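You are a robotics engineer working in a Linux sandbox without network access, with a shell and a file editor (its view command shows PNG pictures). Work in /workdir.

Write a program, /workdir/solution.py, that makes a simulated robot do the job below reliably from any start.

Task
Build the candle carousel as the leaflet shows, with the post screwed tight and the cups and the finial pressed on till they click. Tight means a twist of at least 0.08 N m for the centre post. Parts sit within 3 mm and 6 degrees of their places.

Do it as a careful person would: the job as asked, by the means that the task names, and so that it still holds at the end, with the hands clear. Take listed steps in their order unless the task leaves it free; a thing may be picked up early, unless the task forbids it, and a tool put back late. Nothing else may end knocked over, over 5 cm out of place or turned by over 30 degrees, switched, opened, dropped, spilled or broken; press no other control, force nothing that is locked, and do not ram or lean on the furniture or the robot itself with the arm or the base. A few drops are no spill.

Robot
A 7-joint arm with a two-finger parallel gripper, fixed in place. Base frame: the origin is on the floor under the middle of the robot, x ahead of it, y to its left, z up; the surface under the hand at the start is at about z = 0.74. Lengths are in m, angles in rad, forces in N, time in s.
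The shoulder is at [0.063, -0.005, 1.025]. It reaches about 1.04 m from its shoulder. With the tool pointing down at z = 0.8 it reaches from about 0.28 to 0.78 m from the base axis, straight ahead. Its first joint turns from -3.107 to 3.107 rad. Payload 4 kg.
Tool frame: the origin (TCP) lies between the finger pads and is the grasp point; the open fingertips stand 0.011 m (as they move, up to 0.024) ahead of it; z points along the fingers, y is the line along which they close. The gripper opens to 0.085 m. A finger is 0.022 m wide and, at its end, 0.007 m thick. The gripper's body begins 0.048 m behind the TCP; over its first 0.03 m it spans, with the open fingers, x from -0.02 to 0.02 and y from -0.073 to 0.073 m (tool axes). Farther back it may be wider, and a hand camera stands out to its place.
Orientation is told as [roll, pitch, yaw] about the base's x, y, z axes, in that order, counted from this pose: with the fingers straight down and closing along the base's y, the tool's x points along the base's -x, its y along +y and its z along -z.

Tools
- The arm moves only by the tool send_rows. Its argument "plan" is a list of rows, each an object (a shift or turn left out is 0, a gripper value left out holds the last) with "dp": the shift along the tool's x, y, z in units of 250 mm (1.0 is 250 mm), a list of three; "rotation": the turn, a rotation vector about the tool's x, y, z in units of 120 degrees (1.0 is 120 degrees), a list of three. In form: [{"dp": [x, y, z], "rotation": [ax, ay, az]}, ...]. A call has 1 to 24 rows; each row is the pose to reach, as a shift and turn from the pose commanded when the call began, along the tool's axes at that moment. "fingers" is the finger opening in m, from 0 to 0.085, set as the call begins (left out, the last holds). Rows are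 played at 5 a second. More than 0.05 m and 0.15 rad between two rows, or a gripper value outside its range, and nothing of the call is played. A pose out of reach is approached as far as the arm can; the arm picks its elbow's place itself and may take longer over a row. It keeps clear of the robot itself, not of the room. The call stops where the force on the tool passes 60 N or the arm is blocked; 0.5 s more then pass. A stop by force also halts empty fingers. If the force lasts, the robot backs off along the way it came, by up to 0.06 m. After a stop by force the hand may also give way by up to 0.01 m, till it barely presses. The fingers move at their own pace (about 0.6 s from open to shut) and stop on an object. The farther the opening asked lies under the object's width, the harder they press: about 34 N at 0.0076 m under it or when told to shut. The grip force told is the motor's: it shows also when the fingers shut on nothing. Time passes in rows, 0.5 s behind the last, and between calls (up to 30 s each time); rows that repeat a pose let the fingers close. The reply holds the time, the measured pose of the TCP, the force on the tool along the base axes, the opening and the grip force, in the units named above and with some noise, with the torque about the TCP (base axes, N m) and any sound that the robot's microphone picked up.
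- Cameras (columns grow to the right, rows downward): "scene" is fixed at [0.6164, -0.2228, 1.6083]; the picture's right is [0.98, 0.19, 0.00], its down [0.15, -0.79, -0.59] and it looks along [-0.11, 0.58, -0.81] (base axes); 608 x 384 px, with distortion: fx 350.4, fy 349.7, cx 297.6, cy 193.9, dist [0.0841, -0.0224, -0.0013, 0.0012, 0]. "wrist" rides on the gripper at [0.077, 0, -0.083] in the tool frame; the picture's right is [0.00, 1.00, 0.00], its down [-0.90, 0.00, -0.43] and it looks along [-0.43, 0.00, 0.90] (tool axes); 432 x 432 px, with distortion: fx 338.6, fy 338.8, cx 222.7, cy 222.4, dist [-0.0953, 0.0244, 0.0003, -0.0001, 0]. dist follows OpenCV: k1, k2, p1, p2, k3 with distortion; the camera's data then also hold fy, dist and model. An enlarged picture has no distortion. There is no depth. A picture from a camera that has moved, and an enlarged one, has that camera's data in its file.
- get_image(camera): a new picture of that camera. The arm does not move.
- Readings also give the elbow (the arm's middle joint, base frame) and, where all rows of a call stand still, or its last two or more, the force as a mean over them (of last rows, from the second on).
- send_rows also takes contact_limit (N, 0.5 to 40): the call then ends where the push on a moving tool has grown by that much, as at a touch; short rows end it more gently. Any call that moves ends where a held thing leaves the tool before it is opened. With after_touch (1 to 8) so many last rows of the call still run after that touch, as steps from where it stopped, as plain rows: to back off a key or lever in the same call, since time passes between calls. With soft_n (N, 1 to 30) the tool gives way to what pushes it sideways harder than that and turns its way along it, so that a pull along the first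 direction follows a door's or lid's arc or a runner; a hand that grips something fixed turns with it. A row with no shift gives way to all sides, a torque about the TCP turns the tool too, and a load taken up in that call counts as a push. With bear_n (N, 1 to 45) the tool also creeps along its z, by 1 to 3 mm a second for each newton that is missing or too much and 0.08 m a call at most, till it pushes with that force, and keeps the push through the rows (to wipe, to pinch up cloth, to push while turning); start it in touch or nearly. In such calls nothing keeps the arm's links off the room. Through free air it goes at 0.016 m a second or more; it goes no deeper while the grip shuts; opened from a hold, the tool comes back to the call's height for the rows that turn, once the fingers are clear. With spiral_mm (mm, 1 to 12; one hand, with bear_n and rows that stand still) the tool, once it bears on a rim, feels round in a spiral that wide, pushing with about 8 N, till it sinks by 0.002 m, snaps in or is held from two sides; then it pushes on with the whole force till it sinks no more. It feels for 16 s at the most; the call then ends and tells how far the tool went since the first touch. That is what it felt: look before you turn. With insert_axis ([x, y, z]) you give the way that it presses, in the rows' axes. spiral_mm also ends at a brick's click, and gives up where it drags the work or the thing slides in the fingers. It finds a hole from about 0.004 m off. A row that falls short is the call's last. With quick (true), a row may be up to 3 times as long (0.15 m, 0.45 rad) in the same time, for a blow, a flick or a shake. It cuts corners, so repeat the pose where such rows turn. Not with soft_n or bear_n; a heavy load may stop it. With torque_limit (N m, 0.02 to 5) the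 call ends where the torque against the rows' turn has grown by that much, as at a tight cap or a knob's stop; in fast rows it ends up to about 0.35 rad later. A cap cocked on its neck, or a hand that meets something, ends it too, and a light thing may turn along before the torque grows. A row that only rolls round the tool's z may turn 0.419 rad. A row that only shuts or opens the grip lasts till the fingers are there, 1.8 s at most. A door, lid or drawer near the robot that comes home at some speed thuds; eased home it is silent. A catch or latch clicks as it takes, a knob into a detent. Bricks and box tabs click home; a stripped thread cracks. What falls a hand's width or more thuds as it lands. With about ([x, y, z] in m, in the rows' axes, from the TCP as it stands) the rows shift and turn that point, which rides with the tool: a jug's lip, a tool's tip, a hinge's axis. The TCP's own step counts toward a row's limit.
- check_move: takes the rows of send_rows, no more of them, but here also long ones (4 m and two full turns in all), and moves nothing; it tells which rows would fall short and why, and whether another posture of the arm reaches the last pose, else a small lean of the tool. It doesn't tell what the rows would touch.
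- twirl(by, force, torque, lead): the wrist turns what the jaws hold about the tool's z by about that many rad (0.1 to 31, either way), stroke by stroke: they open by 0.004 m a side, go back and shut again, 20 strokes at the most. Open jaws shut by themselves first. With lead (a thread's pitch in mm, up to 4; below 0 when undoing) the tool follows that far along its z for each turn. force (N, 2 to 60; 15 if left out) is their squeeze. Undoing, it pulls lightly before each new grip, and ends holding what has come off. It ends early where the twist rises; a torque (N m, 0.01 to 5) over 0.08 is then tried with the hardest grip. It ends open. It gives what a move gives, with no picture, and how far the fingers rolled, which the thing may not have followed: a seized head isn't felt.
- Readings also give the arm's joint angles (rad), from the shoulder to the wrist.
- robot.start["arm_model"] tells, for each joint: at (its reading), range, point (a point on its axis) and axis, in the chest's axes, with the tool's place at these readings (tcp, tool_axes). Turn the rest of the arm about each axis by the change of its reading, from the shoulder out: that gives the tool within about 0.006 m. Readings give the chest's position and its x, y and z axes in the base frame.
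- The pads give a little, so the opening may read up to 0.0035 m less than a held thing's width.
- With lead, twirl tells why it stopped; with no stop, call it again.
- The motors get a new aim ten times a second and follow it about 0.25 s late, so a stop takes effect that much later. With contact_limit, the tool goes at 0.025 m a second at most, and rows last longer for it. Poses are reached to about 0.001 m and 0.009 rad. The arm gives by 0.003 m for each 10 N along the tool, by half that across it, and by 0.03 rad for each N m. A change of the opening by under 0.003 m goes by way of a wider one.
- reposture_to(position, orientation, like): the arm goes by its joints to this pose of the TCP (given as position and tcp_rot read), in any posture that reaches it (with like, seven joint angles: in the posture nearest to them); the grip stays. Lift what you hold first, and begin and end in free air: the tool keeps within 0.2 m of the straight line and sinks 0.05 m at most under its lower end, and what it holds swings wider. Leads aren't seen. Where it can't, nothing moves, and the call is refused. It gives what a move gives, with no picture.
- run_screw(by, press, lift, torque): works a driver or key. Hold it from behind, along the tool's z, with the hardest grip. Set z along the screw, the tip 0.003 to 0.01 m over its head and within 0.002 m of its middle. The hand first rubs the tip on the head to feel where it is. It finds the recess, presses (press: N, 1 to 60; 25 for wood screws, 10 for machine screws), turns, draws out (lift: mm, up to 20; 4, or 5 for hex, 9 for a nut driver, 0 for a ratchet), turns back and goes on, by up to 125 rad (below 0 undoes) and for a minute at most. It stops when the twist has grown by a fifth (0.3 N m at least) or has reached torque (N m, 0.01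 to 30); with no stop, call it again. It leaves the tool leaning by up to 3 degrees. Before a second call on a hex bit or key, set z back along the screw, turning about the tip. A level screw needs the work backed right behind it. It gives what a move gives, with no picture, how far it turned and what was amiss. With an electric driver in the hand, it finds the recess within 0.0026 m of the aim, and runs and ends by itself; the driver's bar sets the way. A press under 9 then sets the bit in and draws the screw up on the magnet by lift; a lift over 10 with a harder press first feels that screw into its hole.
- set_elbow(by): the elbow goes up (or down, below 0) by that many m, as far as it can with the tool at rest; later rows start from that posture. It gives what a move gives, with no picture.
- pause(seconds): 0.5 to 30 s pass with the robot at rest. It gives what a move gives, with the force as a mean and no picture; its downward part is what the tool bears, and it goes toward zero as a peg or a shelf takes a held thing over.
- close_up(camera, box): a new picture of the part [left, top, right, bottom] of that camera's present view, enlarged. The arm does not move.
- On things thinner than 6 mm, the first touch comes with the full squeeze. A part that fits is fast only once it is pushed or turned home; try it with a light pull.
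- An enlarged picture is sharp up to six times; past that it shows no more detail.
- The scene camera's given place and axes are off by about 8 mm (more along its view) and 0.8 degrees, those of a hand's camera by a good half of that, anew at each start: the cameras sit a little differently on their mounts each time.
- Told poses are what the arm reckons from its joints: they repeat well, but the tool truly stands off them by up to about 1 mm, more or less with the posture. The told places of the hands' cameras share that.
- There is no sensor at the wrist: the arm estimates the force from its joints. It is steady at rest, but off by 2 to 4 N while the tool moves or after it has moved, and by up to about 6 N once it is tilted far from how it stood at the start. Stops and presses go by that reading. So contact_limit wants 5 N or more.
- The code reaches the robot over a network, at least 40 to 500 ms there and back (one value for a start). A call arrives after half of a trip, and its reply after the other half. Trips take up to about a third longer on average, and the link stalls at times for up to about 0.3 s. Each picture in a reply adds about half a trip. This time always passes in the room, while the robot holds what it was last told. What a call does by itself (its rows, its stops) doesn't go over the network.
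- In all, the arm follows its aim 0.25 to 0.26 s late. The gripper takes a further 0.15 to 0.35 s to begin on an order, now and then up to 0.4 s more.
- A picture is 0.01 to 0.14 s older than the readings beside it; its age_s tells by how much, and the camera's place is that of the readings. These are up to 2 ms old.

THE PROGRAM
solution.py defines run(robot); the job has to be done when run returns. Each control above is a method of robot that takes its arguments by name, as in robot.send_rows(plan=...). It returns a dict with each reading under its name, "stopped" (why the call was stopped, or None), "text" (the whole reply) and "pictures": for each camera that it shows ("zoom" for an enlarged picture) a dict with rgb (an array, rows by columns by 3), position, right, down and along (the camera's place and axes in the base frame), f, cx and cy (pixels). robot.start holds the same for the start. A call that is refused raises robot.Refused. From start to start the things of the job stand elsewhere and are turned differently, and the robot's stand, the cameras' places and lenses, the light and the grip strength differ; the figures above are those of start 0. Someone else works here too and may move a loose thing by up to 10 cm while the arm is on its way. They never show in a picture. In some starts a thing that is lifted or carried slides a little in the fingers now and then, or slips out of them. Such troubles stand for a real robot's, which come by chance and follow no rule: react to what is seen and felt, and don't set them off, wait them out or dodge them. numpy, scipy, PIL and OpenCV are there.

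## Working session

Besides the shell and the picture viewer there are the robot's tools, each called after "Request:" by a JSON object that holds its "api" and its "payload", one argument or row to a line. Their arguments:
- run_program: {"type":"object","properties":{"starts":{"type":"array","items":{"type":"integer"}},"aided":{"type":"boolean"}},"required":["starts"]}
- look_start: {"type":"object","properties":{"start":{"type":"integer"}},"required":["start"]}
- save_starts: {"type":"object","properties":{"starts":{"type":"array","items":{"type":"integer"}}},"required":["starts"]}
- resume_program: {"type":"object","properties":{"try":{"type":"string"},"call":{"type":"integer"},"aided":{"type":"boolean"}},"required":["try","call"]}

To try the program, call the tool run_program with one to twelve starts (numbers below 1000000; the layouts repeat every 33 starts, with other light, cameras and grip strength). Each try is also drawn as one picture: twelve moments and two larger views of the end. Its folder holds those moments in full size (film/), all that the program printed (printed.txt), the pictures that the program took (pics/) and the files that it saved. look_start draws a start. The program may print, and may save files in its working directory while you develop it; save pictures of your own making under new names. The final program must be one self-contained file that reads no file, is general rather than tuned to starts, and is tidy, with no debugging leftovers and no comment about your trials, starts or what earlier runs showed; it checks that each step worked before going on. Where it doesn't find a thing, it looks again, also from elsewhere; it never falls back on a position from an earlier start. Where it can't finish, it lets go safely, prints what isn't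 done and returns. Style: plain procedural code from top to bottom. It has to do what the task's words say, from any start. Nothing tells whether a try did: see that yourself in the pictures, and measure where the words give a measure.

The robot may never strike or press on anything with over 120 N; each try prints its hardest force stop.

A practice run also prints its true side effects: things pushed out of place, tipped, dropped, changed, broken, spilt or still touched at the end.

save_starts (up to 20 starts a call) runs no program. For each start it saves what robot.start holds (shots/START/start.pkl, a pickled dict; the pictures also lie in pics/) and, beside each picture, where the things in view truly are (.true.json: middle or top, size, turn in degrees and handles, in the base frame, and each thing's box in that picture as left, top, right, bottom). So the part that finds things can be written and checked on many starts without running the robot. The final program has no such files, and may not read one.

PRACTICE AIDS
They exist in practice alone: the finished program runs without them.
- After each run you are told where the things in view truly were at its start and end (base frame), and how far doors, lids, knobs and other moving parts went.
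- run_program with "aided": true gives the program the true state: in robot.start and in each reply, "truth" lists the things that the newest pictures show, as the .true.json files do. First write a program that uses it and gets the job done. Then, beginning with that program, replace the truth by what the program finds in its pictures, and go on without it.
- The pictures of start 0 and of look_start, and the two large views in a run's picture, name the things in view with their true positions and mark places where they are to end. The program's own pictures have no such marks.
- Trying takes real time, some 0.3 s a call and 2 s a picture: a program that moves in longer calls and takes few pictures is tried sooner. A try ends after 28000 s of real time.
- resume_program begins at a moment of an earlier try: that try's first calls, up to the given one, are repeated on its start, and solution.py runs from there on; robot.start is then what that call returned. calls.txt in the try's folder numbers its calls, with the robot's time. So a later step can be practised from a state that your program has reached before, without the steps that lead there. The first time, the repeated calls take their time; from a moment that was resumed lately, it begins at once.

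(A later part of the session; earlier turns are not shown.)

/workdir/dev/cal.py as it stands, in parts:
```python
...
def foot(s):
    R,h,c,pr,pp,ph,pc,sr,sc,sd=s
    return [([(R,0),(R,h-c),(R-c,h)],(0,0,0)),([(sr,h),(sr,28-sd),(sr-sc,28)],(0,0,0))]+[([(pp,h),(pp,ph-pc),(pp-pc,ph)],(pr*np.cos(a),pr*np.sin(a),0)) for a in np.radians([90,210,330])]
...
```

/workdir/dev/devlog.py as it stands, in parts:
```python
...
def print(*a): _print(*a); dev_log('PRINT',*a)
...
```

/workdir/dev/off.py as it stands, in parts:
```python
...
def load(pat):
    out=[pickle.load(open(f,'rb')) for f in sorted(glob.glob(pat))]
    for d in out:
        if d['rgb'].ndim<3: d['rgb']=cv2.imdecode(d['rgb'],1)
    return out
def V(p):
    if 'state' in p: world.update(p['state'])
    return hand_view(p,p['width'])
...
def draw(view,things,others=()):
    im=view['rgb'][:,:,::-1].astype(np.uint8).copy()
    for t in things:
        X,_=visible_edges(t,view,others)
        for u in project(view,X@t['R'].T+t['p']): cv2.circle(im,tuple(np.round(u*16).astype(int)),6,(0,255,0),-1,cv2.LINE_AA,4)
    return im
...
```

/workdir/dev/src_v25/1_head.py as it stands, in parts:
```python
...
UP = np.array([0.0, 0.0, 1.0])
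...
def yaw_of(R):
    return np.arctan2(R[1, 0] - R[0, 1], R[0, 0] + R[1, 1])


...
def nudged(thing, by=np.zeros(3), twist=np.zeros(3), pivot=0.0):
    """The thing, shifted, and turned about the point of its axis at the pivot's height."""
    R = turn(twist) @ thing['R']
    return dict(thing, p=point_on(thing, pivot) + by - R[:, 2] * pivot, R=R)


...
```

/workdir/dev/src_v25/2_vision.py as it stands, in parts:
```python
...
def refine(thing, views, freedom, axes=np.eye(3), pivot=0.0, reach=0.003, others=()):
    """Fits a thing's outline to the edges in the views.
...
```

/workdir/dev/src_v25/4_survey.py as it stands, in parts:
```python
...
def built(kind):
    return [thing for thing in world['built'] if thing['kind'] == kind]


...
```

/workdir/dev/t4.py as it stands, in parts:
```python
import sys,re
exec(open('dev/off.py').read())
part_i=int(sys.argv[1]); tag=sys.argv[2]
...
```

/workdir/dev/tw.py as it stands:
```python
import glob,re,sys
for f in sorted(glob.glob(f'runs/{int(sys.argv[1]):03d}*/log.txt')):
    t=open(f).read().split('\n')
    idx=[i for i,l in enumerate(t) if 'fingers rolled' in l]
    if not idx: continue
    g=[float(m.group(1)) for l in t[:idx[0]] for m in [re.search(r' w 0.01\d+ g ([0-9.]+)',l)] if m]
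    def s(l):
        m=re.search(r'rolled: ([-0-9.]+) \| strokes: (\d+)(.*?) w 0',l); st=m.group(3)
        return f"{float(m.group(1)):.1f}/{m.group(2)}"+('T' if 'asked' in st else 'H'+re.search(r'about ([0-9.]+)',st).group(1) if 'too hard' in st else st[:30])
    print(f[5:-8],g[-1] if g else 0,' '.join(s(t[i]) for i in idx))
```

```bash
cd /workdir && cat dev/s.sh; bash dev/s.sh 041 2>&1 | cut -c1-200 | head -120; python3 dev/tw.py 41 2>&1 | cut -c1-250
```

```text
#!/bin/bash
for d in runs/$(printf %03d $1)_start${2:-*}; do echo "== $d"; grep -E "PRINT|SLID|NOT|>>" $d/log.txt | grep -v -E ">> heard: snap w|row [0-9]+: touch w|touch \| heard: snap w|snap \| stopped in row [0-9]+: touch|fingers rolled|arm can: row 1 w|N w 0|slipped out|heard: thud|>> (heard: snap . )?stops so far: [0-9]+ w" | sed -E 's/ sc [0-9.]+ / /; s/np.float64//; s/ q \[.*//; s/Trying again: //' | cut -c1-230; done
== runs/033_start108
[235 c60] PRINT FORCED SLIP cup 10 17
[403 c128] PRINT set down -0.0117 [0.18 0.48 0.77] -0.7494
[520 c176] PRINT FORCED SLIP cup 18 29
[643 c238] PRINT FORCED SLIP cup 5 13
[701 c266]   >> stopped in row 4: the held thing left the tool; the commanded pose is now the measured one w 0.0000 g 32.3000
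[850 c328] PRINT FORCED SLIP tealight 1 6
[966 c385] PRINT FORCED SLIP tealight 6 9
[1041 c423] PRINT FORCED SLIP tealight 8 13
[1148 c466] PRINT set down -0.0091 [0.25 0.52 0.77] 0.8660
[1212 c492] PRINT set down 0.0175 [0.21 0.52 0.77] -0.5709
[1297 c535] PRINT FORCED SLIP tealight 2 15
[1377 c577] PRINT The carousel is built.
== runs/033_start109
[230 c57] PRINT FORCED SLIP cup 3 12
[317 c100] PRINT FORCED SLIP cup 9 16
[405 c145] PRINT FORCED SLIP cup 2 13
[629 c268] PRINT FORCED SLIP tealight 15 21
[695 c306] PRINT FORCED SLIP tealight 3 16
[762 c342] PRINT FORCED SLIP tealight 2 17
[826 c378] PRINT FORCED SLIP tealight 9 16
[950 c440] PRINT the tealight is not where it was
[1095 c515] PRINT no tealight is to be seen
[1190 c563] PRINT no tealight is to be seen
[1307 c618] PRINT the tealight is not where it was
[1411 c666] PRINT no tealight is to be seen
[1537 c721] PRINT the tealight is not where it was
[1660 c775] PRINT the tealight is not where it was
[1770 c823] PRINT no tealight is to be seen
[1776 c825] PRINT Not done: tealight 3; no tealight is to be seen.
== runs/033_start110
[213 c61] PRINT FORCED SLIP cup 10 14
[321 c109] PRINT set down 0.0126 [0.25 0.52 0.77] 0.8642
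[423 c158] PRINT FORCED SLIP cup 11 15
[523 c203] PRINT set down 0.0136 [0.29 0.34 0.77] 0.3762
[619 c251] PRINT FORCED SLIP cup 2 18
[725 c326] PRINT FORCED SLIP tealight 2 16
[783 c364] PRINT FORCED SLIP tealight 5 9
[877 c407] PRINT set down -0.0096 [0.46 0.44 0.77] 0.8775
[927 c428] PRINT set down 0.0174 [0.47 0.41 0.77] -0.7348
[995 c471] PRINT FORCED SLIP tealight 3 26
[1038 c500] PRINT FORCED SLIP tealight 1 21
[1123 c537]   SLID tealight [ 3.29  0.02 -0.54] [-0.06  0.38 -0.01]
[1123 c537] PRINT set down -0.0093 [0.34 0.47 0.77] 0.8766
[1360 c609]   SLID tealight [-0.    0.01  2.22] [ 0.    0.04 -0.06]
[1360 c609] PRINT set down 0.0175 [0.34 0.44 0.77] -0.7348
[1364 c611]   SLID tealight [ 2.5   0.38 -0.71] [-0.08  0.17  0.04]
[1445 c653] PRINT The carousel is built.
== runs/033_start112
[222 c56]   >> stopped in row 8: the held thing left the tool; the commanded pose is now the measured one w 0.0000 g 27.0000
[382 c136] PRINT FORCED SLIP cup 13 19
[507 c193] PRINT set down 0.0152 [ 0.38 -0.44  0.77] 0.3882
[659 c254] PRINT set down -0.0111 [0.52 0.32 0.77] -0.7447
[764 c304] PRINT FORCED SLIP tealight 6 13
[891 c366] PRINT set down -0.0097 [0.56 0.04 0.78] -0.0201
[940 c386]   SLID tealight [-0.   -0.1  -0.02] [ 0.02  4.36 -5.84]
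[940 c386] PRINT set down 0.0162 [0.56 0.03 0.77] 0.7461
[947 c389]   SLID tealight [ 0.    0.08 -1.84] [1.3  1.54 3.88]
[1012 c430] PRINT FORCED SLIP tealight 3 17
[1098 c480] PRINT FORCED SLIP tealight 7 19
[1184 c530] PRINT FORCED SLIP tealight 6 17
[1303 c586] PRINT set down -0.0098 [0.6  0.21 0.77] 0.8711
[1360 c609] PRINT set down 0.0174 [0.59 0.21 0.77] -0.5724
[1454 c667] PRINT The carousel is built.
== runs/033_start134
[211 c53] PRINT FORCED SLIP cup 8 12
[288 c96] PRINT FORCED SLIP cup 2 10
[441 c168] PRINT set down -0.0652 [0.53 0.3  0.76] -0.0244
[507 c192] PRINT set down -0.0092 [0.53 0.32 0.77] -0.7406
[611 c240] PRINT FORCED SLIP cup 4 16
[790 c327] PRINT set down -0.0655 [0.56 0.31 0.77] 0.3192
[858 c350] PRINT set down -0.0093 [0.53 0.32 0.77] -0.7421
[963 c399] PRINT FORCED SLIP tealight 5 12
[1033 c442] PRINT FORCED SLIP tealight 3 8
[1127 c505] PRINT FORCED SLIP tealight 1 13
[1218 c548] PRINT set down -0.0096 [0.5  0.13 0.78] -0.0164
[1273 c569] PRINT set down 0.0160 [0.54 0.12 0.77] 0.8665
[1280 c572]   SLID tealight [ 0.   -0.01 -2.39] [-0.06 -1.04  0.2 ]
[1352 c614] PRINT FORCED SLIP tealight 10 28
[1411 c655] PRINT The carousel is built.
== runs/033_start137
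[214 c54] PRINT FORCED SLIP cup 6 15
[333 c109] PRINT set down -0.0090 [0.32 0.41 0.78] 0.2051
[430 c157] PRINT FORCED SLIP cup 2 7
[537 c218] PRINT FORCED SLIP cup 7 19
[633 c273] PRINT FORCED SLIP tealight 4 17
[706 c316] PRINT FORCED SLIP tealight 11 15
[767 c354]   >> stopped in row 1: the held thing left the tool; the commanded pose is now the measured one w 0.0316 g 0.1000
[858 c394] PRINT set down 0.0150 [0.33 0.39 0.77] 0.8733
[865 c397]   SLID tealight [-0.    0.16 -2.89] [-0.01 -2.87 -0.8 ]
[934 c437] PRINT FORCED SLIP tealight 20 26
[955 c451] PRINT The carousel is built.
== runs/033_start140
[74 c42]   SLID post [-0.   -0.22 19.41] [ 0.04  0.24 -0.06]
[225 c61] PRINT FORCED SLIP cup 4 8
[339 c120] PRINT FORCED SLIP cup 8 12
[481 c183] PRINT set down 0.0150 [0.59 0.21 0.77] 0.8911
[487 c186]   SLID cup [ 0.    0.12 12.38] [ 0.42 31.02 -2.55]
[589 c233] PRINT FORCED SLIP cup 15 20
[861 c371] PRINT FORCED SLIP tealight 3 14
[960 c424] PRINT FORCED SLIP tealight 6 15
[1077 c480] PRINT set down -0.0101 [0.53 0.19 0.78] -0.0198
[1123 c500] PRINT set down 0.0163 [0.53 0.21 0.77] 0.8719
[1208 c545] PRINT FORCED SLIP tealight 29 32
[1260 c574] PRINT The carousel is built.
== runs/033_start81
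[223 c61] PRINT FORCED SLIP cup 2 13
[303 c106] PRINT FORCED SLIP cup 6 15
[380 c149] PRINT FORCED SLIP cup 8 13
[494 c200] PRINT set down 0.0152 [0.15 0.64 0.77] -0.5879
[667 c298] PRINT FORCED SLIP tealight 7 16
[768 c348]   SLID tealight [-0.   -0.17 -0.15] [ 0.21  5.05 -8.48]
[768 c348] PRINT set down 0.0156 [0.45 0.36 0.77] 0.7616
[776 c351]   SLID tealight [-0.   -0.36 -2.16] [ 1.66 -2.62  3.86]
[842 c391] PRINT FORCED SLIP tealight 9 18
[960 c455] PRINT the tealight is not where it was
[1089 c518] PRINT the tealight is not where it was
[1192 c566] PRINT the tealight is not where it was
[1289 c614] PRINT the tealight is not where it was
[1418 c683] PRINT FORCED SLIP tealight 1 18
041_start146 30.3 13.8/5 11.0/6T 0.0/2T
041_start147 41.5 16.1/6 8.8/5T 0.0/2T
041_start148 26.5 16.9/6 7.9/5T 0.0/2T
041_start149 27.2 16.8/6 7.9/5T 0.0/2T
041_start150 34.6 13.8/5 11.0/6T 0.0/2T
041_start151 20.4 15.7/6 8.8/5T 0.0/2T
041_start165 0 15.7/6 8.8/5T 0.0/2T
041_start166 33.8 14.8/6 10.1/6T 0.0/2T
041_start167 34.5 18.0/6 6.3/4T 0.0/2T
041_start168 22.7 13.6/5 11.0/6T 0.0/2T
041_start169 31.0 13.4/5 11.3/6T 0.0/2T
041_start170 33.8 14.0/5 11.3/6T 0.0/2T
```

```bash
cd /workdir && grep -E "collar|stroke|POST" runs/041_*/log.txt | cut -c1-200
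```

```text
runs/041_start146/log.txt:[151 c57]   >> fingers rolled: 13.788 | strokes: 5 w 0.0192 g 0.1000 q [ 0.98  0.79  0.7   1.45 -0.54  1.1  -3.01]
runs/041_start146/log.txt:[216 c58]   >> fingers rolled: 11.013 | strokes: 6 | stopped: the twist at the wrist rose to the torque asked for w 0.0192 g 0.0000 q [ 0.65  0.72  0.11  1.42 -0.11  1.01 -1.
runs/041_start146/log.txt:[228 c59]   >> fingers rolled: 0.017 | strokes: 2 | stopped: the twist at the wrist rose to the torque asked for w 0.0192 g 0.0000 q [ 0.66  0.72  0.12  1.42 -0.11  1.02 -1.0
runs/041_start146/log.txt:[232 c62]   collar 0.0130 tilt -0.8000 roll -0.7281
runs/041_start146/log.txt:[244 c68]   stroke 0.0257 29.8000 [0.1, 3.0, -0.7] [0.099, 0.988, -0.094, 1.546, -0.88, 1.002, -0.747]
runs/041_start146/log.txt:[245 c70]   POST [('foot', -54.0), ('post', -43.0)]
runs/041_start146/log.txt:[251 c73]   stroke 0.0257 16.9000 [-0.4, -0.9, -1.3] [0.094, 0.99, -0.103, 1.546, -0.873, 0.998, -0.752]
runs/041_start146/log.txt:[252 c75]   POST [('foot', -54.0), ('post', -43.0)]
runs/041_start147/log.txt:[292 c104]   >> fingers rolled: 16.057 | strokes: 6 w 0.0189 g 0.1000 q [ 1.54  0.77  0.71  1.49 -0.54  1.08 -3.06]
runs/041_start147/log.txt:[345 c105]   >> fingers rolled: 8.762 | strokes: 5 | stopped: the twist at the wrist rose to the torque asked for w 0.0189 g 0.0000 q [ 1.3   0.7   0.28  1.49 -0.22  0.99 -1.
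runs/041_start147/log.txt:[357 c106]   >> fingers rolled: 0.035 | strokes: 2 | stopped: the twist at the wrist rose to the torque asked for w 0.0189 g 0.1000 q [ 1.31  0.7   0.29  1.49 -0.23  0.99 -1.
runs/041_start147/log.txt:[371 c115]   collar 0.0129 tilt -0.8000 roll -0.7009
runs/041_start147/log.txt:[389 c120]   stroke 0.0255 20.7000 [2.4, 0.3, 0.4] [0.752, 0.96, 0.103, 1.614, -1.044, 1.08, -0.621]
runs/041_start147/log.txt:[391 c122]   POST [('foot', -106.0), ('post', -59.0)]
runs/041_start147/log.txt:[398 c125]   stroke 0.0255 21.8000 [1.9, 0.6, -4.4] [0.752, 0.958, 0.103, 1.621, -1.049, 1.075, -0.625]
runs/041_start147/log.txt:[400 c127]   POST [('foot', -115.0), ('post', -68.0)]
runs/041_start148/log.txt:[244 c95]   >> fingers rolled: 16.93 | strokes: 6 w 0.0192 g 0.1000 q [ 1.01  0.78  0.8   1.52 -0.61  1.09 -2.94]
runs/041_start148/log.txt:[296 c96]   >> fingers rolled: 7.854 | strokes: 5 | stopped: the twist at the wrist rose to the torque asked for w 0.0192 g 0.1000 q [ 0.64  0.68  0.14  1.5  -0.12  0.96 -0.9
runs/041_start148/log.txt:[308 c97]   >> fingers rolled: 0.0 | strokes: 2 | stopped: the twist at the wrist rose to the torque asked for w 0.0192 g 0.0000 q [ 0.64  0.68  0.15  1.5  -0.12  0.96 -0.93]
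runs/041_start148/log.txt:[312 c100]   collar 0.0131 tilt -0.8000 roll -0.6844
runs/041_start148/log.txt:[326 c106]   stroke 0.0255 26.2000 [3.2, 5.7, 1.6] [0.082, 0.977, -0.045, 1.573, -0.895, 1.042, -0.695]
runs/041_start148/log.txt:[328 c108]   POST [('foot', 131.0), ('post', -64.0)]
runs/041_start148/log.txt:[336 c112]   stroke 0.0255 26.4000 [4.1, 3.7, 2.1] [0.075, 0.976, -0.056, 1.576, -0.888, 1.033, -0.693]
runs/041_start148/log.txt:[337 c114]   POST [('foot', 131.0), ('post', -64.0)]
runs/041_start149/log.txt:[145 c47]   >> fingers rolled: 16.755 | strokes: 6 w 0.0192 g 0.1000 q [ 1.03  0.72  0.98  1.77 -0.69  1.02 -3.06]
runs/041_start149/log.txt:[197 c48]   >> fingers rolled: 7.854 | strokes: 5 | stopped: the twist at the wrist rose to the torque asked for w 0.0192 g 0.1000 q [ 0.63  0.57  0.32  1.75 -0.22  0.85 -1.1
runs/041_start149/log.txt:[209 c49]   >> fingers rolled: 0.0 | strokes: 2 | stopped: the twist at the wrist rose to the torque asked for w 0.0192 g 0.1000 q [ 0.64  0.57  0.32  1.75 -0.23  0.86 -1.18]
runs/041_start149/log.txt:[212 c52]   collar 0.0135 tilt -0.8000 roll -0.4771
runs/041_start149/log.txt:[226 c58]   stroke 0.0256 21.2000 [0.9, -0.4, -0.6] [0.033, 1.014, 0.079, 1.464, -0.716, 1.309, -0.518]
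runs/041_start149/log.txt:[227 c60]   POST [('foot', 46.0), ('post', -48.0)]
runs/041_start149/log.txt:[234 c64]   stroke 0.0256 21.5000 [2.4, -1.0, -2.7] [0.035, 1.012, 0.087, 1.466, -0.723, 1.307, -0.51]
runs/041_start149/log.txt:[236 c66]   POST [('foot', 46.0), ('post', -48.0)]
runs/041_start150/log.txt:[136 c49]   >> fingers rolled: 13.788 | strokes: 5 w 0.0193 g 0.2000 q [ 1.12  0.79  0.64  1.42 -0.49  1.1  -3.05]
runs/041_start150/log.txt:[200 c50]   >> fingers rolled: 10.996 | strokes: 6 | stopped: the twist at the wrist rose to the torque asked for w 0.0187 g 0.1000 q [ 0.79  0.73  0.04  1.4  -0.05  1.02 -0.
runs/041_start150/log.txt:[212 c51]   >> fingers rolled: 0.017 | strokes: 2 | stopped: the twist at the wrist rose to the torque asked for w 0.0187 g 0.0000 q [ 0.79  0.73  0.05  1.4  -0.05  1.02 -0.9
runs/041_start150/log.txt:[216 c54]   collar 0.0131 tilt -0.8000 roll -0.7300
runs/041_start150/log.txt:[228 c60]   stroke 0.0256 20.7000 [-2.6, 1.6, -0.5] [0.269, 1.026, -0.138, 1.443, -0.768, 1.061, -0.805]
runs/041_start150/log.txt:[229 c62]   POST [('foot', -54.0), ('post', -43.0)]
runs/041_start150/log.txt:[236 c66]   stroke 0.0252 21.1000 [-0.8, 5.8, 0.4] [0.262, 1.028, -0.15, 1.447, -0.766, 1.056, -0.801]
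runs/041_start150/log.txt:[237 c68]   POST [('foot', -54.0), ('post', -43.0)]
runs/041_start151/log.txt:[144 c45]   >> fingers rolled: 15.708 | strokes: 6 w 0.0191 g 0.1000 q [ 0.85  0.92  0.63  1.14 -0.52  1.23 -2.8 ]
runs/041_start151/log.txt:[197 c46]   >> fingers rolled: 8.762 | strokes: 5 | stopped: the twist at the wrist rose to the torque asked for w 0.0191 g 0.0000 q [ 0.72  0.88  0.34  1.13 -0.29  1.17 -1.7
runs/041_start151/log.txt:[209 c47]   >> fingers rolled: 0.035 | strokes: 2 | stopped: the twist at the wrist rose to the torque asked for w 0.0191 g 0.0000 q [ 0.74  0.88  0.38  1.13 -0.33  1.18 -1.9
runs/041_start151/log.txt:[212 c50]   collar 0.0132 tilt -0.8000 roll -0.8072
runs/041_start151/log.txt:[225 c56]   stroke 0.0256 20.5000 [0.5, 0.3, -1.3] [0.127, 0.892, -0.227, 1.916, -1.991, 0.464, -0.323]
runs/041_start151/log.txt:[227 c58]   POST [('foot', 155.0), ('post', -47.0)]
runs/041_start151/log.txt:[235 c62]   stroke 0.0259 19.2000 [-1.8, 1.0, -0.1] [0.093, 0.899, -0.281, 1.913, -1.997, 0.422, -0.302]
runs/041_start151/log.txt:[237 c64]   POST [('foot', 155.0), ('post', -47.0)]
runs/041_start165/log.txt:[163 c54]   >> fingers rolled: 15.708 | strokes: 6 w 0.0187 g 0.0000 q [ 0.89  1.08  0.44  0.69 -0.39  1.42 -2.82]
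runs/041_start165/log.txt:[216 c55]   >> fingers rolled: 8.762 | strokes: 5 | stopped: the twist at the wrist rose to the torque asked for w 0.0191 g 0.0000 q [ 0.83  1.09  0.23  0.65 -0.19  1.42 -1.7
runs/041_start165/log.txt:[228 c56]   >> fingers rolled: 0.035 | strokes: 2 | stopped: the twist at the wrist rose to the torque asked for w 0.0187 g 0.1000 q [ 0.83  1.09  0.23  0.65 -0.2   1.42 -1.8
runs/041_start165/log.txt:[232 c59]   collar 0.0121 tilt -0.6800 roll -1.2153
runs/041_start165/log.txt:[245 c65]   stroke 0.0261 31.3000 [1.3, 1.6, 2.0] [0.391, 0.955, -0.239, 1.543, -1.021, 0.379, -1.326]
runs/041_start165/log.txt:[246 c67]   POST [('foot', -71.0), ('post', -54.0)]
runs/041_start165/log.txt:[254 c71]   stroke 0.0261 30.4000 [3.0, 3.2, 1.5] [0.389, 0.955, -0.239, 1.543, -1.023, 0.384, -1.326]
runs/041_start165/log.txt:[256 c73]   POST [('foot', -74.0), ('post', -57.0)]
runs/041_start166/log.txt:[134 c45]   >> fingers rolled: 14.835 | strokes: 6 w 0.0194 g 0.0000 q [ 0.9   1.06  0.52  0.77 -0.45  1.4  -2.79]
runs/041_start166/log.txt:[199 c46]   >> fingers rolled: 10.105 | strokes: 6 | stopped: the twist at the wrist rose to the torque asked for w 0.0194 g 0.0000 q [ 0.69  1.03 -0.13  0.77  0.12  1.34  0.
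runs/041_start166/log.txt:[211 c47]   >> fingers rolled: 0.035 | strokes: 2 | stopped: the twist at the wrist rose to the torque asked for w 0.0194 g 0.1000 q [ 0.69  1.03 -0.11  0.77  0.1   1.34  0.0
runs/041_start166/log.txt:[214 c50]   collar 0.0120 tilt -0.8000 roll 0.9816
runs/041_start166/log.txt:[229 c56]   stroke 0.0258 21.9000 [-3.1, 2.1, 1.7] [1.098, 1.269, 0.058, 0.794, 0.737, 1.363, 1.089]
runs/041_start166/log.txt:[230 c58]   POST [('foot', -44.0), ('post', -45.0)]
runs/041_start166/log.txt:[236 c61]   stroke 0.0258 21.7000 [-2.5, 0.3, 3.5] [1.098, 1.264, 0.061, 0.805, 0.738, 1.354, 1.093]
runs/041_start166/log.txt:[237 c63]   POST [('foot', -44.0), ('post', -45.0)]
runs/041_start167/log.txt:[143 c47]   >> fingers rolled: 17.977 | strokes: 6 w 0.0192 g 0.0000 q [ 0.52  0.59  1.01  2.02 -0.66  0.88 -2.54]
runs/041_start167/log.txt:[184 c48]   >> fingers rolled: 6.318 | strokes: 4 | stopped: the twist at the wrist rose to the torque asked for w 0.0192 g 0.1000 q [ 0.48  0.56  0.94  2.02 -0.62  0.84 -2.2
runs/041_start167/log.txt:[195 c49]   >> fingers rolled: 0.017 | strokes: 2 | stopped: the twist at the wrist rose to the torque asked for w 0.0192 g 0.1000 q [ 0.49  0.56  0.95  2.02 -0.63  0.85 -2.2
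runs/041_start167/log.txt:[199 c52]   collar 0.0129 tilt -0.8000 roll -0.3778
runs/041_start167/log.txt:[212 c58]   stroke 0.0257 33.6000 [4.0, -1.0, -1.8] [-0.641, 0.827, 0.246, 2.238, -1.415, 0.995, -0.084]
runs/041_start167/log.txt:[214 c60]   POST [('foot', 99.0), ('post', -98.0)]
runs/041_start167/log.txt:[220 c64]   stroke 0.0257 32.7000 [0.7, -0.8, -0.4] [-0.651, 0.826, 0.23, 2.243, -1.424, 0.983, -0.086]
runs/041_start167/log.txt:[221 c66]   POST [('foot', 98.0), ('post', -98.0)]
runs/041_start168/log.txt:[138 c48]   >> fingers rolled: 13.614 | strokes: 5 w 0.0192 g 0.0000 q [ 0.93  0.79  0.69  1.45 -0.53  1.1  -2.98]
runs/041_start168/log.txt:[203 c49]   >> fingers rolled: 11.013 | strokes: 6 | stopped: the twist at the wrist rose to the torque asked for w 0.0192 g 0.0000 q [ 0.64  0.72  0.16  1.43 -0.13  1.01 -1.
runs/041_start168/log.txt:[216 c50]   >> fingers rolled: 0.0 | strokes: 2 | stopped: the twist at the wrist rose to the torque asked for w 0.0192 g 0.1000 q [ 0.64  0.71  0.17  1.44 -0.13  1.   -1.14]
runs/041_start168/log.txt:[219 c53]   collar 0.0130 tilt -0.8000 roll -0.7305
runs/041_start168/log.txt:[231 c59]   stroke 0.0257 23.1000 [3.4, 6.5, 0.3] [0.028, 0.925, -0.12, 1.744, -1.096, 0.815, -0.679]
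runs/041_start168/log.txt:[233 c61]   POST [('foot', -47.0), ('post', -34.0)]
runs/041_start168/log.txt:[241 c66]   stroke 0.0257 23.5000 [5.1, 5.7, 1.1] [0.023, 0.925, -0.129, 1.744, -1.087, 0.812, -0.681]
runs/041_start168/log.txt:[243 c68]   POST [('foot', -47.0), ('post', -34.0)]
runs/041_start169/log.txt:[129 c38]   >> fingers rolled: 13.439 | strokes: 5 w 0.0192 g 0.0000 q [ 0.95  0.97  0.56  0.98 -0.48  1.3  -2.91]
runs/041_start169/log.txt:[194 c39]   >> fingers rolled: 11.275 | strokes: 6 | stopped: the twist at the wrist rose to the torque asked for w 0.0192 g 0.1000 q [ 0.77  0.94  0.12  0.95 -0.11  1.25 -1.
runs/041_start169/log.txt:[206 c40]   >> fingers rolled: 0.017 | strokes: 2 | stopped: the twist at the wrist rose to the torque asked for w 0.0192 g 0.1000 q [ 0.77  0.94  0.12  0.95 -0.12  1.26 -1.1
runs/041_start169/log.txt:[210 c43]   collar 0.0125 tilt -0.6800 roll -1.0177
runs/041_start169/log.txt:[224 c49]   stroke 0.0257 18.0000 [1.1, 2.2, -0.2] [0.346, 1.035, -0.119, 1.292, -0.75, 0.922, -1.136]
runs/041_start169/log.txt:[225 c51]   POST [('foot', -135.0), ('post', -44.0)]
runs/041_start169/log.txt:[233 c55]   stroke 0.0257 22.3000 [2.0, 3.2, -0.2] [0.337, 1.038, -0.127, 1.292, -0.749, 0.922, -1.134]
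runs/041_start169/log.txt:[234 c57]   POST [('foot', -135.0), ('post', -44.0)]
runs/041_start170/log.txt:[152 c59]   >> fingers rolled: 13.963 | strokes: 5 w 0.0190 g 0.0000 q [ 0.95  0.9   0.59  1.17 -0.48  1.22 -2.89]
runs/041_start170/log.txt:[218 c60]   >> fingers rolled: 11.257 | strokes: 6 | stopped: the twist at the wrist rose to the torque asked for w 0.0187 g 0.0000 q [ 0.73  0.84  0.1   1.18 -0.07  1.12 -1.
runs/041_start170/log.txt:[230 c61]   >> fingers rolled: 0.017 | strokes: 2 | stopped: the twist at the wrist rose to the torque asked for w 0.0190 g 0.0000 q [ 0.73  0.84  0.11  1.18 -0.08  1.12 -1.0
runs/041_start170/log.txt:[233 c64]   collar -0.1011 tilt -0.8000 roll -0.8808
runs/041_start170/log.txt:[233 c64] PRINT There is no room for the hand at the collar: the post is only as tight as twirling made it.
```

```bash
cd /workdir && cat > /tmp/t7.py <<'EOF'
exec(open('dev/off.py').read())
import re
ims=[]
for s in (146,147,148,149,150,151,165,166,167,168,169):
    fs=sorted(glob.glob(f'runs/041_start{s}/v*.pkl'))
    jp={int(re.search(r'/v(\d+)_',f).group(1)) for f in glob.glob(f'runs/041_start{s}/v*.jpg')}
    for f in fs[:70]:
        n=int(re.search(r'/v(\d+)',f).group(1))
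        if n in jp: continue
        d=load(f)[0]
        if not any(b['kind']=='post' for b in d['state']['built']) or d['state']['tight'] or abs(d['width']-0.04)>0.003: continue
        v=V(d); foot=built('foot')[0]
        fits=[refine(nudged(foot,twist=-UP*a),[v],[0.002,0.002,0.0005,0.005,0.005,0.2],reach=0.004,others=built('post')) for a in (0,0.1,0.2,0.3,0.4)]
        T=[x['yaw'] for x in d['truth'] if 'foot' in x['name']]
        print(s,n,round(np.degrees(yaw_of(foot['R'])),1),T,[(round(np.degrees(yaw_of(x['R'])-yaw_of(foot['R'])),1),round(x['match'],2)) for x in fits].__repr__().replace('np.float64',''))
        ims.append(draw(v,[fits[0]],built('post')))
cv2.imwrite('/tmp/m.png',cv2.resize(np.vstack([np.hstack(ims[i:i+4]) for i in (0,4,12)]),None,fx=.8,fy=.8))
EOF
python3 /tmp/t7.py; grep -n "def refit_level" -A12 dev/src/4_survey.py; grep -n "def find_carousel" -A40 dev/src/4_survey.py
```

```text
146 26 36.3 [-54.0] [((-0.5), (0.97)), ((-6.3), (0.35)), ((-11.5), (1.0)), ((-16.6), (0.24)), ((-15.2), (0.18))]
146 27 36.3 [-54.0] [((-0.7), (0.97)), ((-6.4), (0.38)), ((-11.5), (1.0)), ((-13.1), (0.92)), ((-6.2), (0.17))]
147 45 108.9 [-106.0] [((-9.3), (0.23)), ((-5.2), (0.57)), ((-11.3), (0.21)), ((-17.2), (0.15)), ((-22.6), (0.16))]
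147 46 108.9 [-115.0] [((-4.7), (0.68)), ((-4.8), (0.7)), ((-13.8), (0.98)), ((-14.9), (0.37)), ((-22.3), (0.26))]
148 42 100.4 [131.0] [((0.0), 0.0), ((-5.7), (0.86)), ((-9.6), (0.27)), ((-13.6), (0.36)), ((-25.2), (0.58))]
148 43 100.4 [131.0] [((0.0), (1.0)), ((-5.7), (1.0)), ((-13.7), (0.19)), ((-14.3), (0.19)), ((-24.4), (0.59))]
149 19 15.9 [46.0] [((0.0), (1.0)), ((-5.7), (1.0)), ((-11.5), (1.0)), ((-17.2), (1.0)), ((-22.9), (1.0))]
149 20 15.9 [46.0] [((0.0), (1.0)), ((-5.7), (1.0)), ((-11.4), (1.0)), ((-17.2), (1.0)), ((-22.9), (1.0))]
150 21 36.1 [-54.0] [((0.2), (0.69)), ((-0.1), (0.39)), ((-1.3), (0.38)), ((-16.7), (0.73)), ((-22.9), (1.0))]
150 22 36.1 [-54.0] [((0.1), (1.0)), ((1.2), (0.43)), ((-4.6), (0.59)), ((-17.1), (0.73)), ((-22.9), 0.0)]
151 19 5.0 [155.0] [((0.4), (0.97)), ((-5.7), (0.27)), ((-11.1), (0.12)), ((-15.4), (0.18)), ((-22.9), (1.0))]
151 20 5.0 [155.0] [((0.5), (0.93)), ((-5.8), (0.24)), ((-12.3), (0.09)), ((-17.8), (0.19)), ((-22.9), (1.0))]
165 20 20.8 [-71.0] [((-4.8), (0.42)), ((-9.9), (0.38)), ((-12.0), (0.46)), ((-20.2), (0.32)), ((-24.6), (0.38))]
165 21 20.8 [-74.0] [((0.0), (1.0)), ((-5.7), (1.0)), ((-11.4), 0.0), ((-17.0), (0.6)), ((-23.0), (0.5))]
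166 19 46.0 [-44.0] [((-0.1), (0.96)), ((-4.3), (0.4)), ((-9.4), (0.28)), ((-15.6), (0.17)), ((-21.2), (0.13))]
166 20 46.0 [-44.0] [((-0.0), (0.94)), ((-6.7), (0.17)), ((-8.8), (0.2)), ((-15.5), (0.18)), ((-20.8), (0.11))]
167 21 69.2 [99.0] [((-0.8), (0.92)), ((-0.9), (0.92)), ((-11.5), (0.83)), ((-17.2), (0.83)), ((-22.9), (0.83))]
167 22 69.2 [98.0] [((-0.8), (0.92)), ((-5.3), (0.83)), ((-11.9), 0.0), ((-17.2), 0.0), ((-22.9), (0.83))]
168 21 43.0 [-47.0] [((-0.5), (0.94)), ((-6.9), (0.28)), ((-10.8), (0.12)), ((-17.2), (0.18)), ((-23.9), (0.14))]
168 22 43.0 [-47.0] [((-0.5), (0.95)), ((-7.1), (0.26)), ((-9.3), (0.24)), ((-17.5), (0.11)), ((-23.5), (0.13))]
169 17 74.9 [-135.0] [((-0.1), (0.75)), ((-1.5), (0.5)), ((-11.6), 0.0), ((-18.1), (1.0)), ((-22.8), 0.0)]
169 18 74.9 [-135.0] [((0.1), (0.62)), ((-4.7), 0.0), ((-12.0), 0.0), ((-18.3), (0.88)), ((-22.9), 0.0)]
95:def refit_level(guesses, view, others):
96-    """The best fit of a thing that can only have moved level."""
97-    return best_fit(guesses, [view], [0.003, 0.003, 0.0001, 0.001, 0.001, 0.02], others=others + held_part())
98-
99-
100-def find_carousel():
101-    """Looks whether the foot stands where it was; if not, finds it and moves what is built on it along."""
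102-    foot = built('foot')[0]
103-    old, yaw = foot['p'], yaw_of(foot['R'])
104-    for view in views_round(old, 0.2, 0.36):
105-        fit = refit_level([foot], view, all_but(foot))
106-        dev_show('carousel', [view], [fit], foot)  #D
107-        if fit['match'] > 0.6 and apart(fit['p'], old) < 0.003 and built('cup'):
100:def find_carousel():
101-    """Looks whether the foot stands where it was; if not, finds it and moves what is built on it along."""
102-    foot = built('foot')[0]
103-    old, yaw = foot['p'], yaw_of(foot['R'])
104-    for view in views_round(old, 0.2, 0.36):
105-        fit = refit_level([foot], view, all_but(foot))
106-        dev_show('carousel', [view], [fit], foot)  #D
107-        if fit['match'] > 0.6 and apart(fit['p'], old) < 0.003 and built('cup'):
108-            return
109-        for fit in find('foot', view, held_part(), standing_poses('foot')):
110-            new, spoke = np.r_[fit['p'][:2], old[2]], fit['R'][:, 0]
111-            if built('cup'):
112-                cups = [new_thing('cup', at) for at in new + circle(PEG_CIRCLE, PARTS['cup']['seat'], 72)]
113-                spoke = refit_level(cups, view, [])['p'] - new
114-            twist = turn(UP * wrap(np.arctan2(spoke[1], spoke[0]) - yaw, THIRD))
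115-            for thing in world['built']:
116-                thing.update(p=new + twist @ (thing['p'] - old), R=twist @ thing['R'])
117-            dev_show('refound', [view], [foot])  #D
118-            return
119-    raise Mishap('the foot is not to be seen')
120-
121-
122-def solve_lens(views, fits):
123-    """Sets the camera's error so that all views agree on the foot; gives the foot and the worst misfit."""
124-    sights = [in_hand(fit, view['p'], view['R']) for fit, view in zip(fits, views)]
125-    arm_error = np.diag([0.00025] * 3 + [0.002] * 3) ** 2
126-    weights = [np.linalg.inv(np.linalg.cholesky(fit['spread'] + arm_error)) for fit in fits]
127-
128-    def misfits(x):
129-        world['lens error'] = x[:6]
130-        rows = [x[:6] / ([0.005] * 3 + [0.01] * 3), [(x[8] - TABLE) / 0.0005]]
131-        for view, sight, weight in zip(map(corrected, views), sights, weights):
132-            seen = carried(sight, view['p'], view['R'])
133-            twist = np.cross(UP, seen['R'][:, 2]) + UP * wrap(yaw_of(seen['R']) - x[9], THIRD)
134-            rows.append(weight @ np.r_[seen['p'] - x[6:9], twist])
135-        return np.concatenate(rows)
136-
137-    x = least_squares(misfits, np.r_[world['lens error'], fits[-1]['p'], yaw_of(fits[-1]['R'])], x_scale=0.001).x
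138-    return new_thing('foot', x[6:9], turn(UP * x[9])), np.abs(misfits(x)).max()
139-
140-
```

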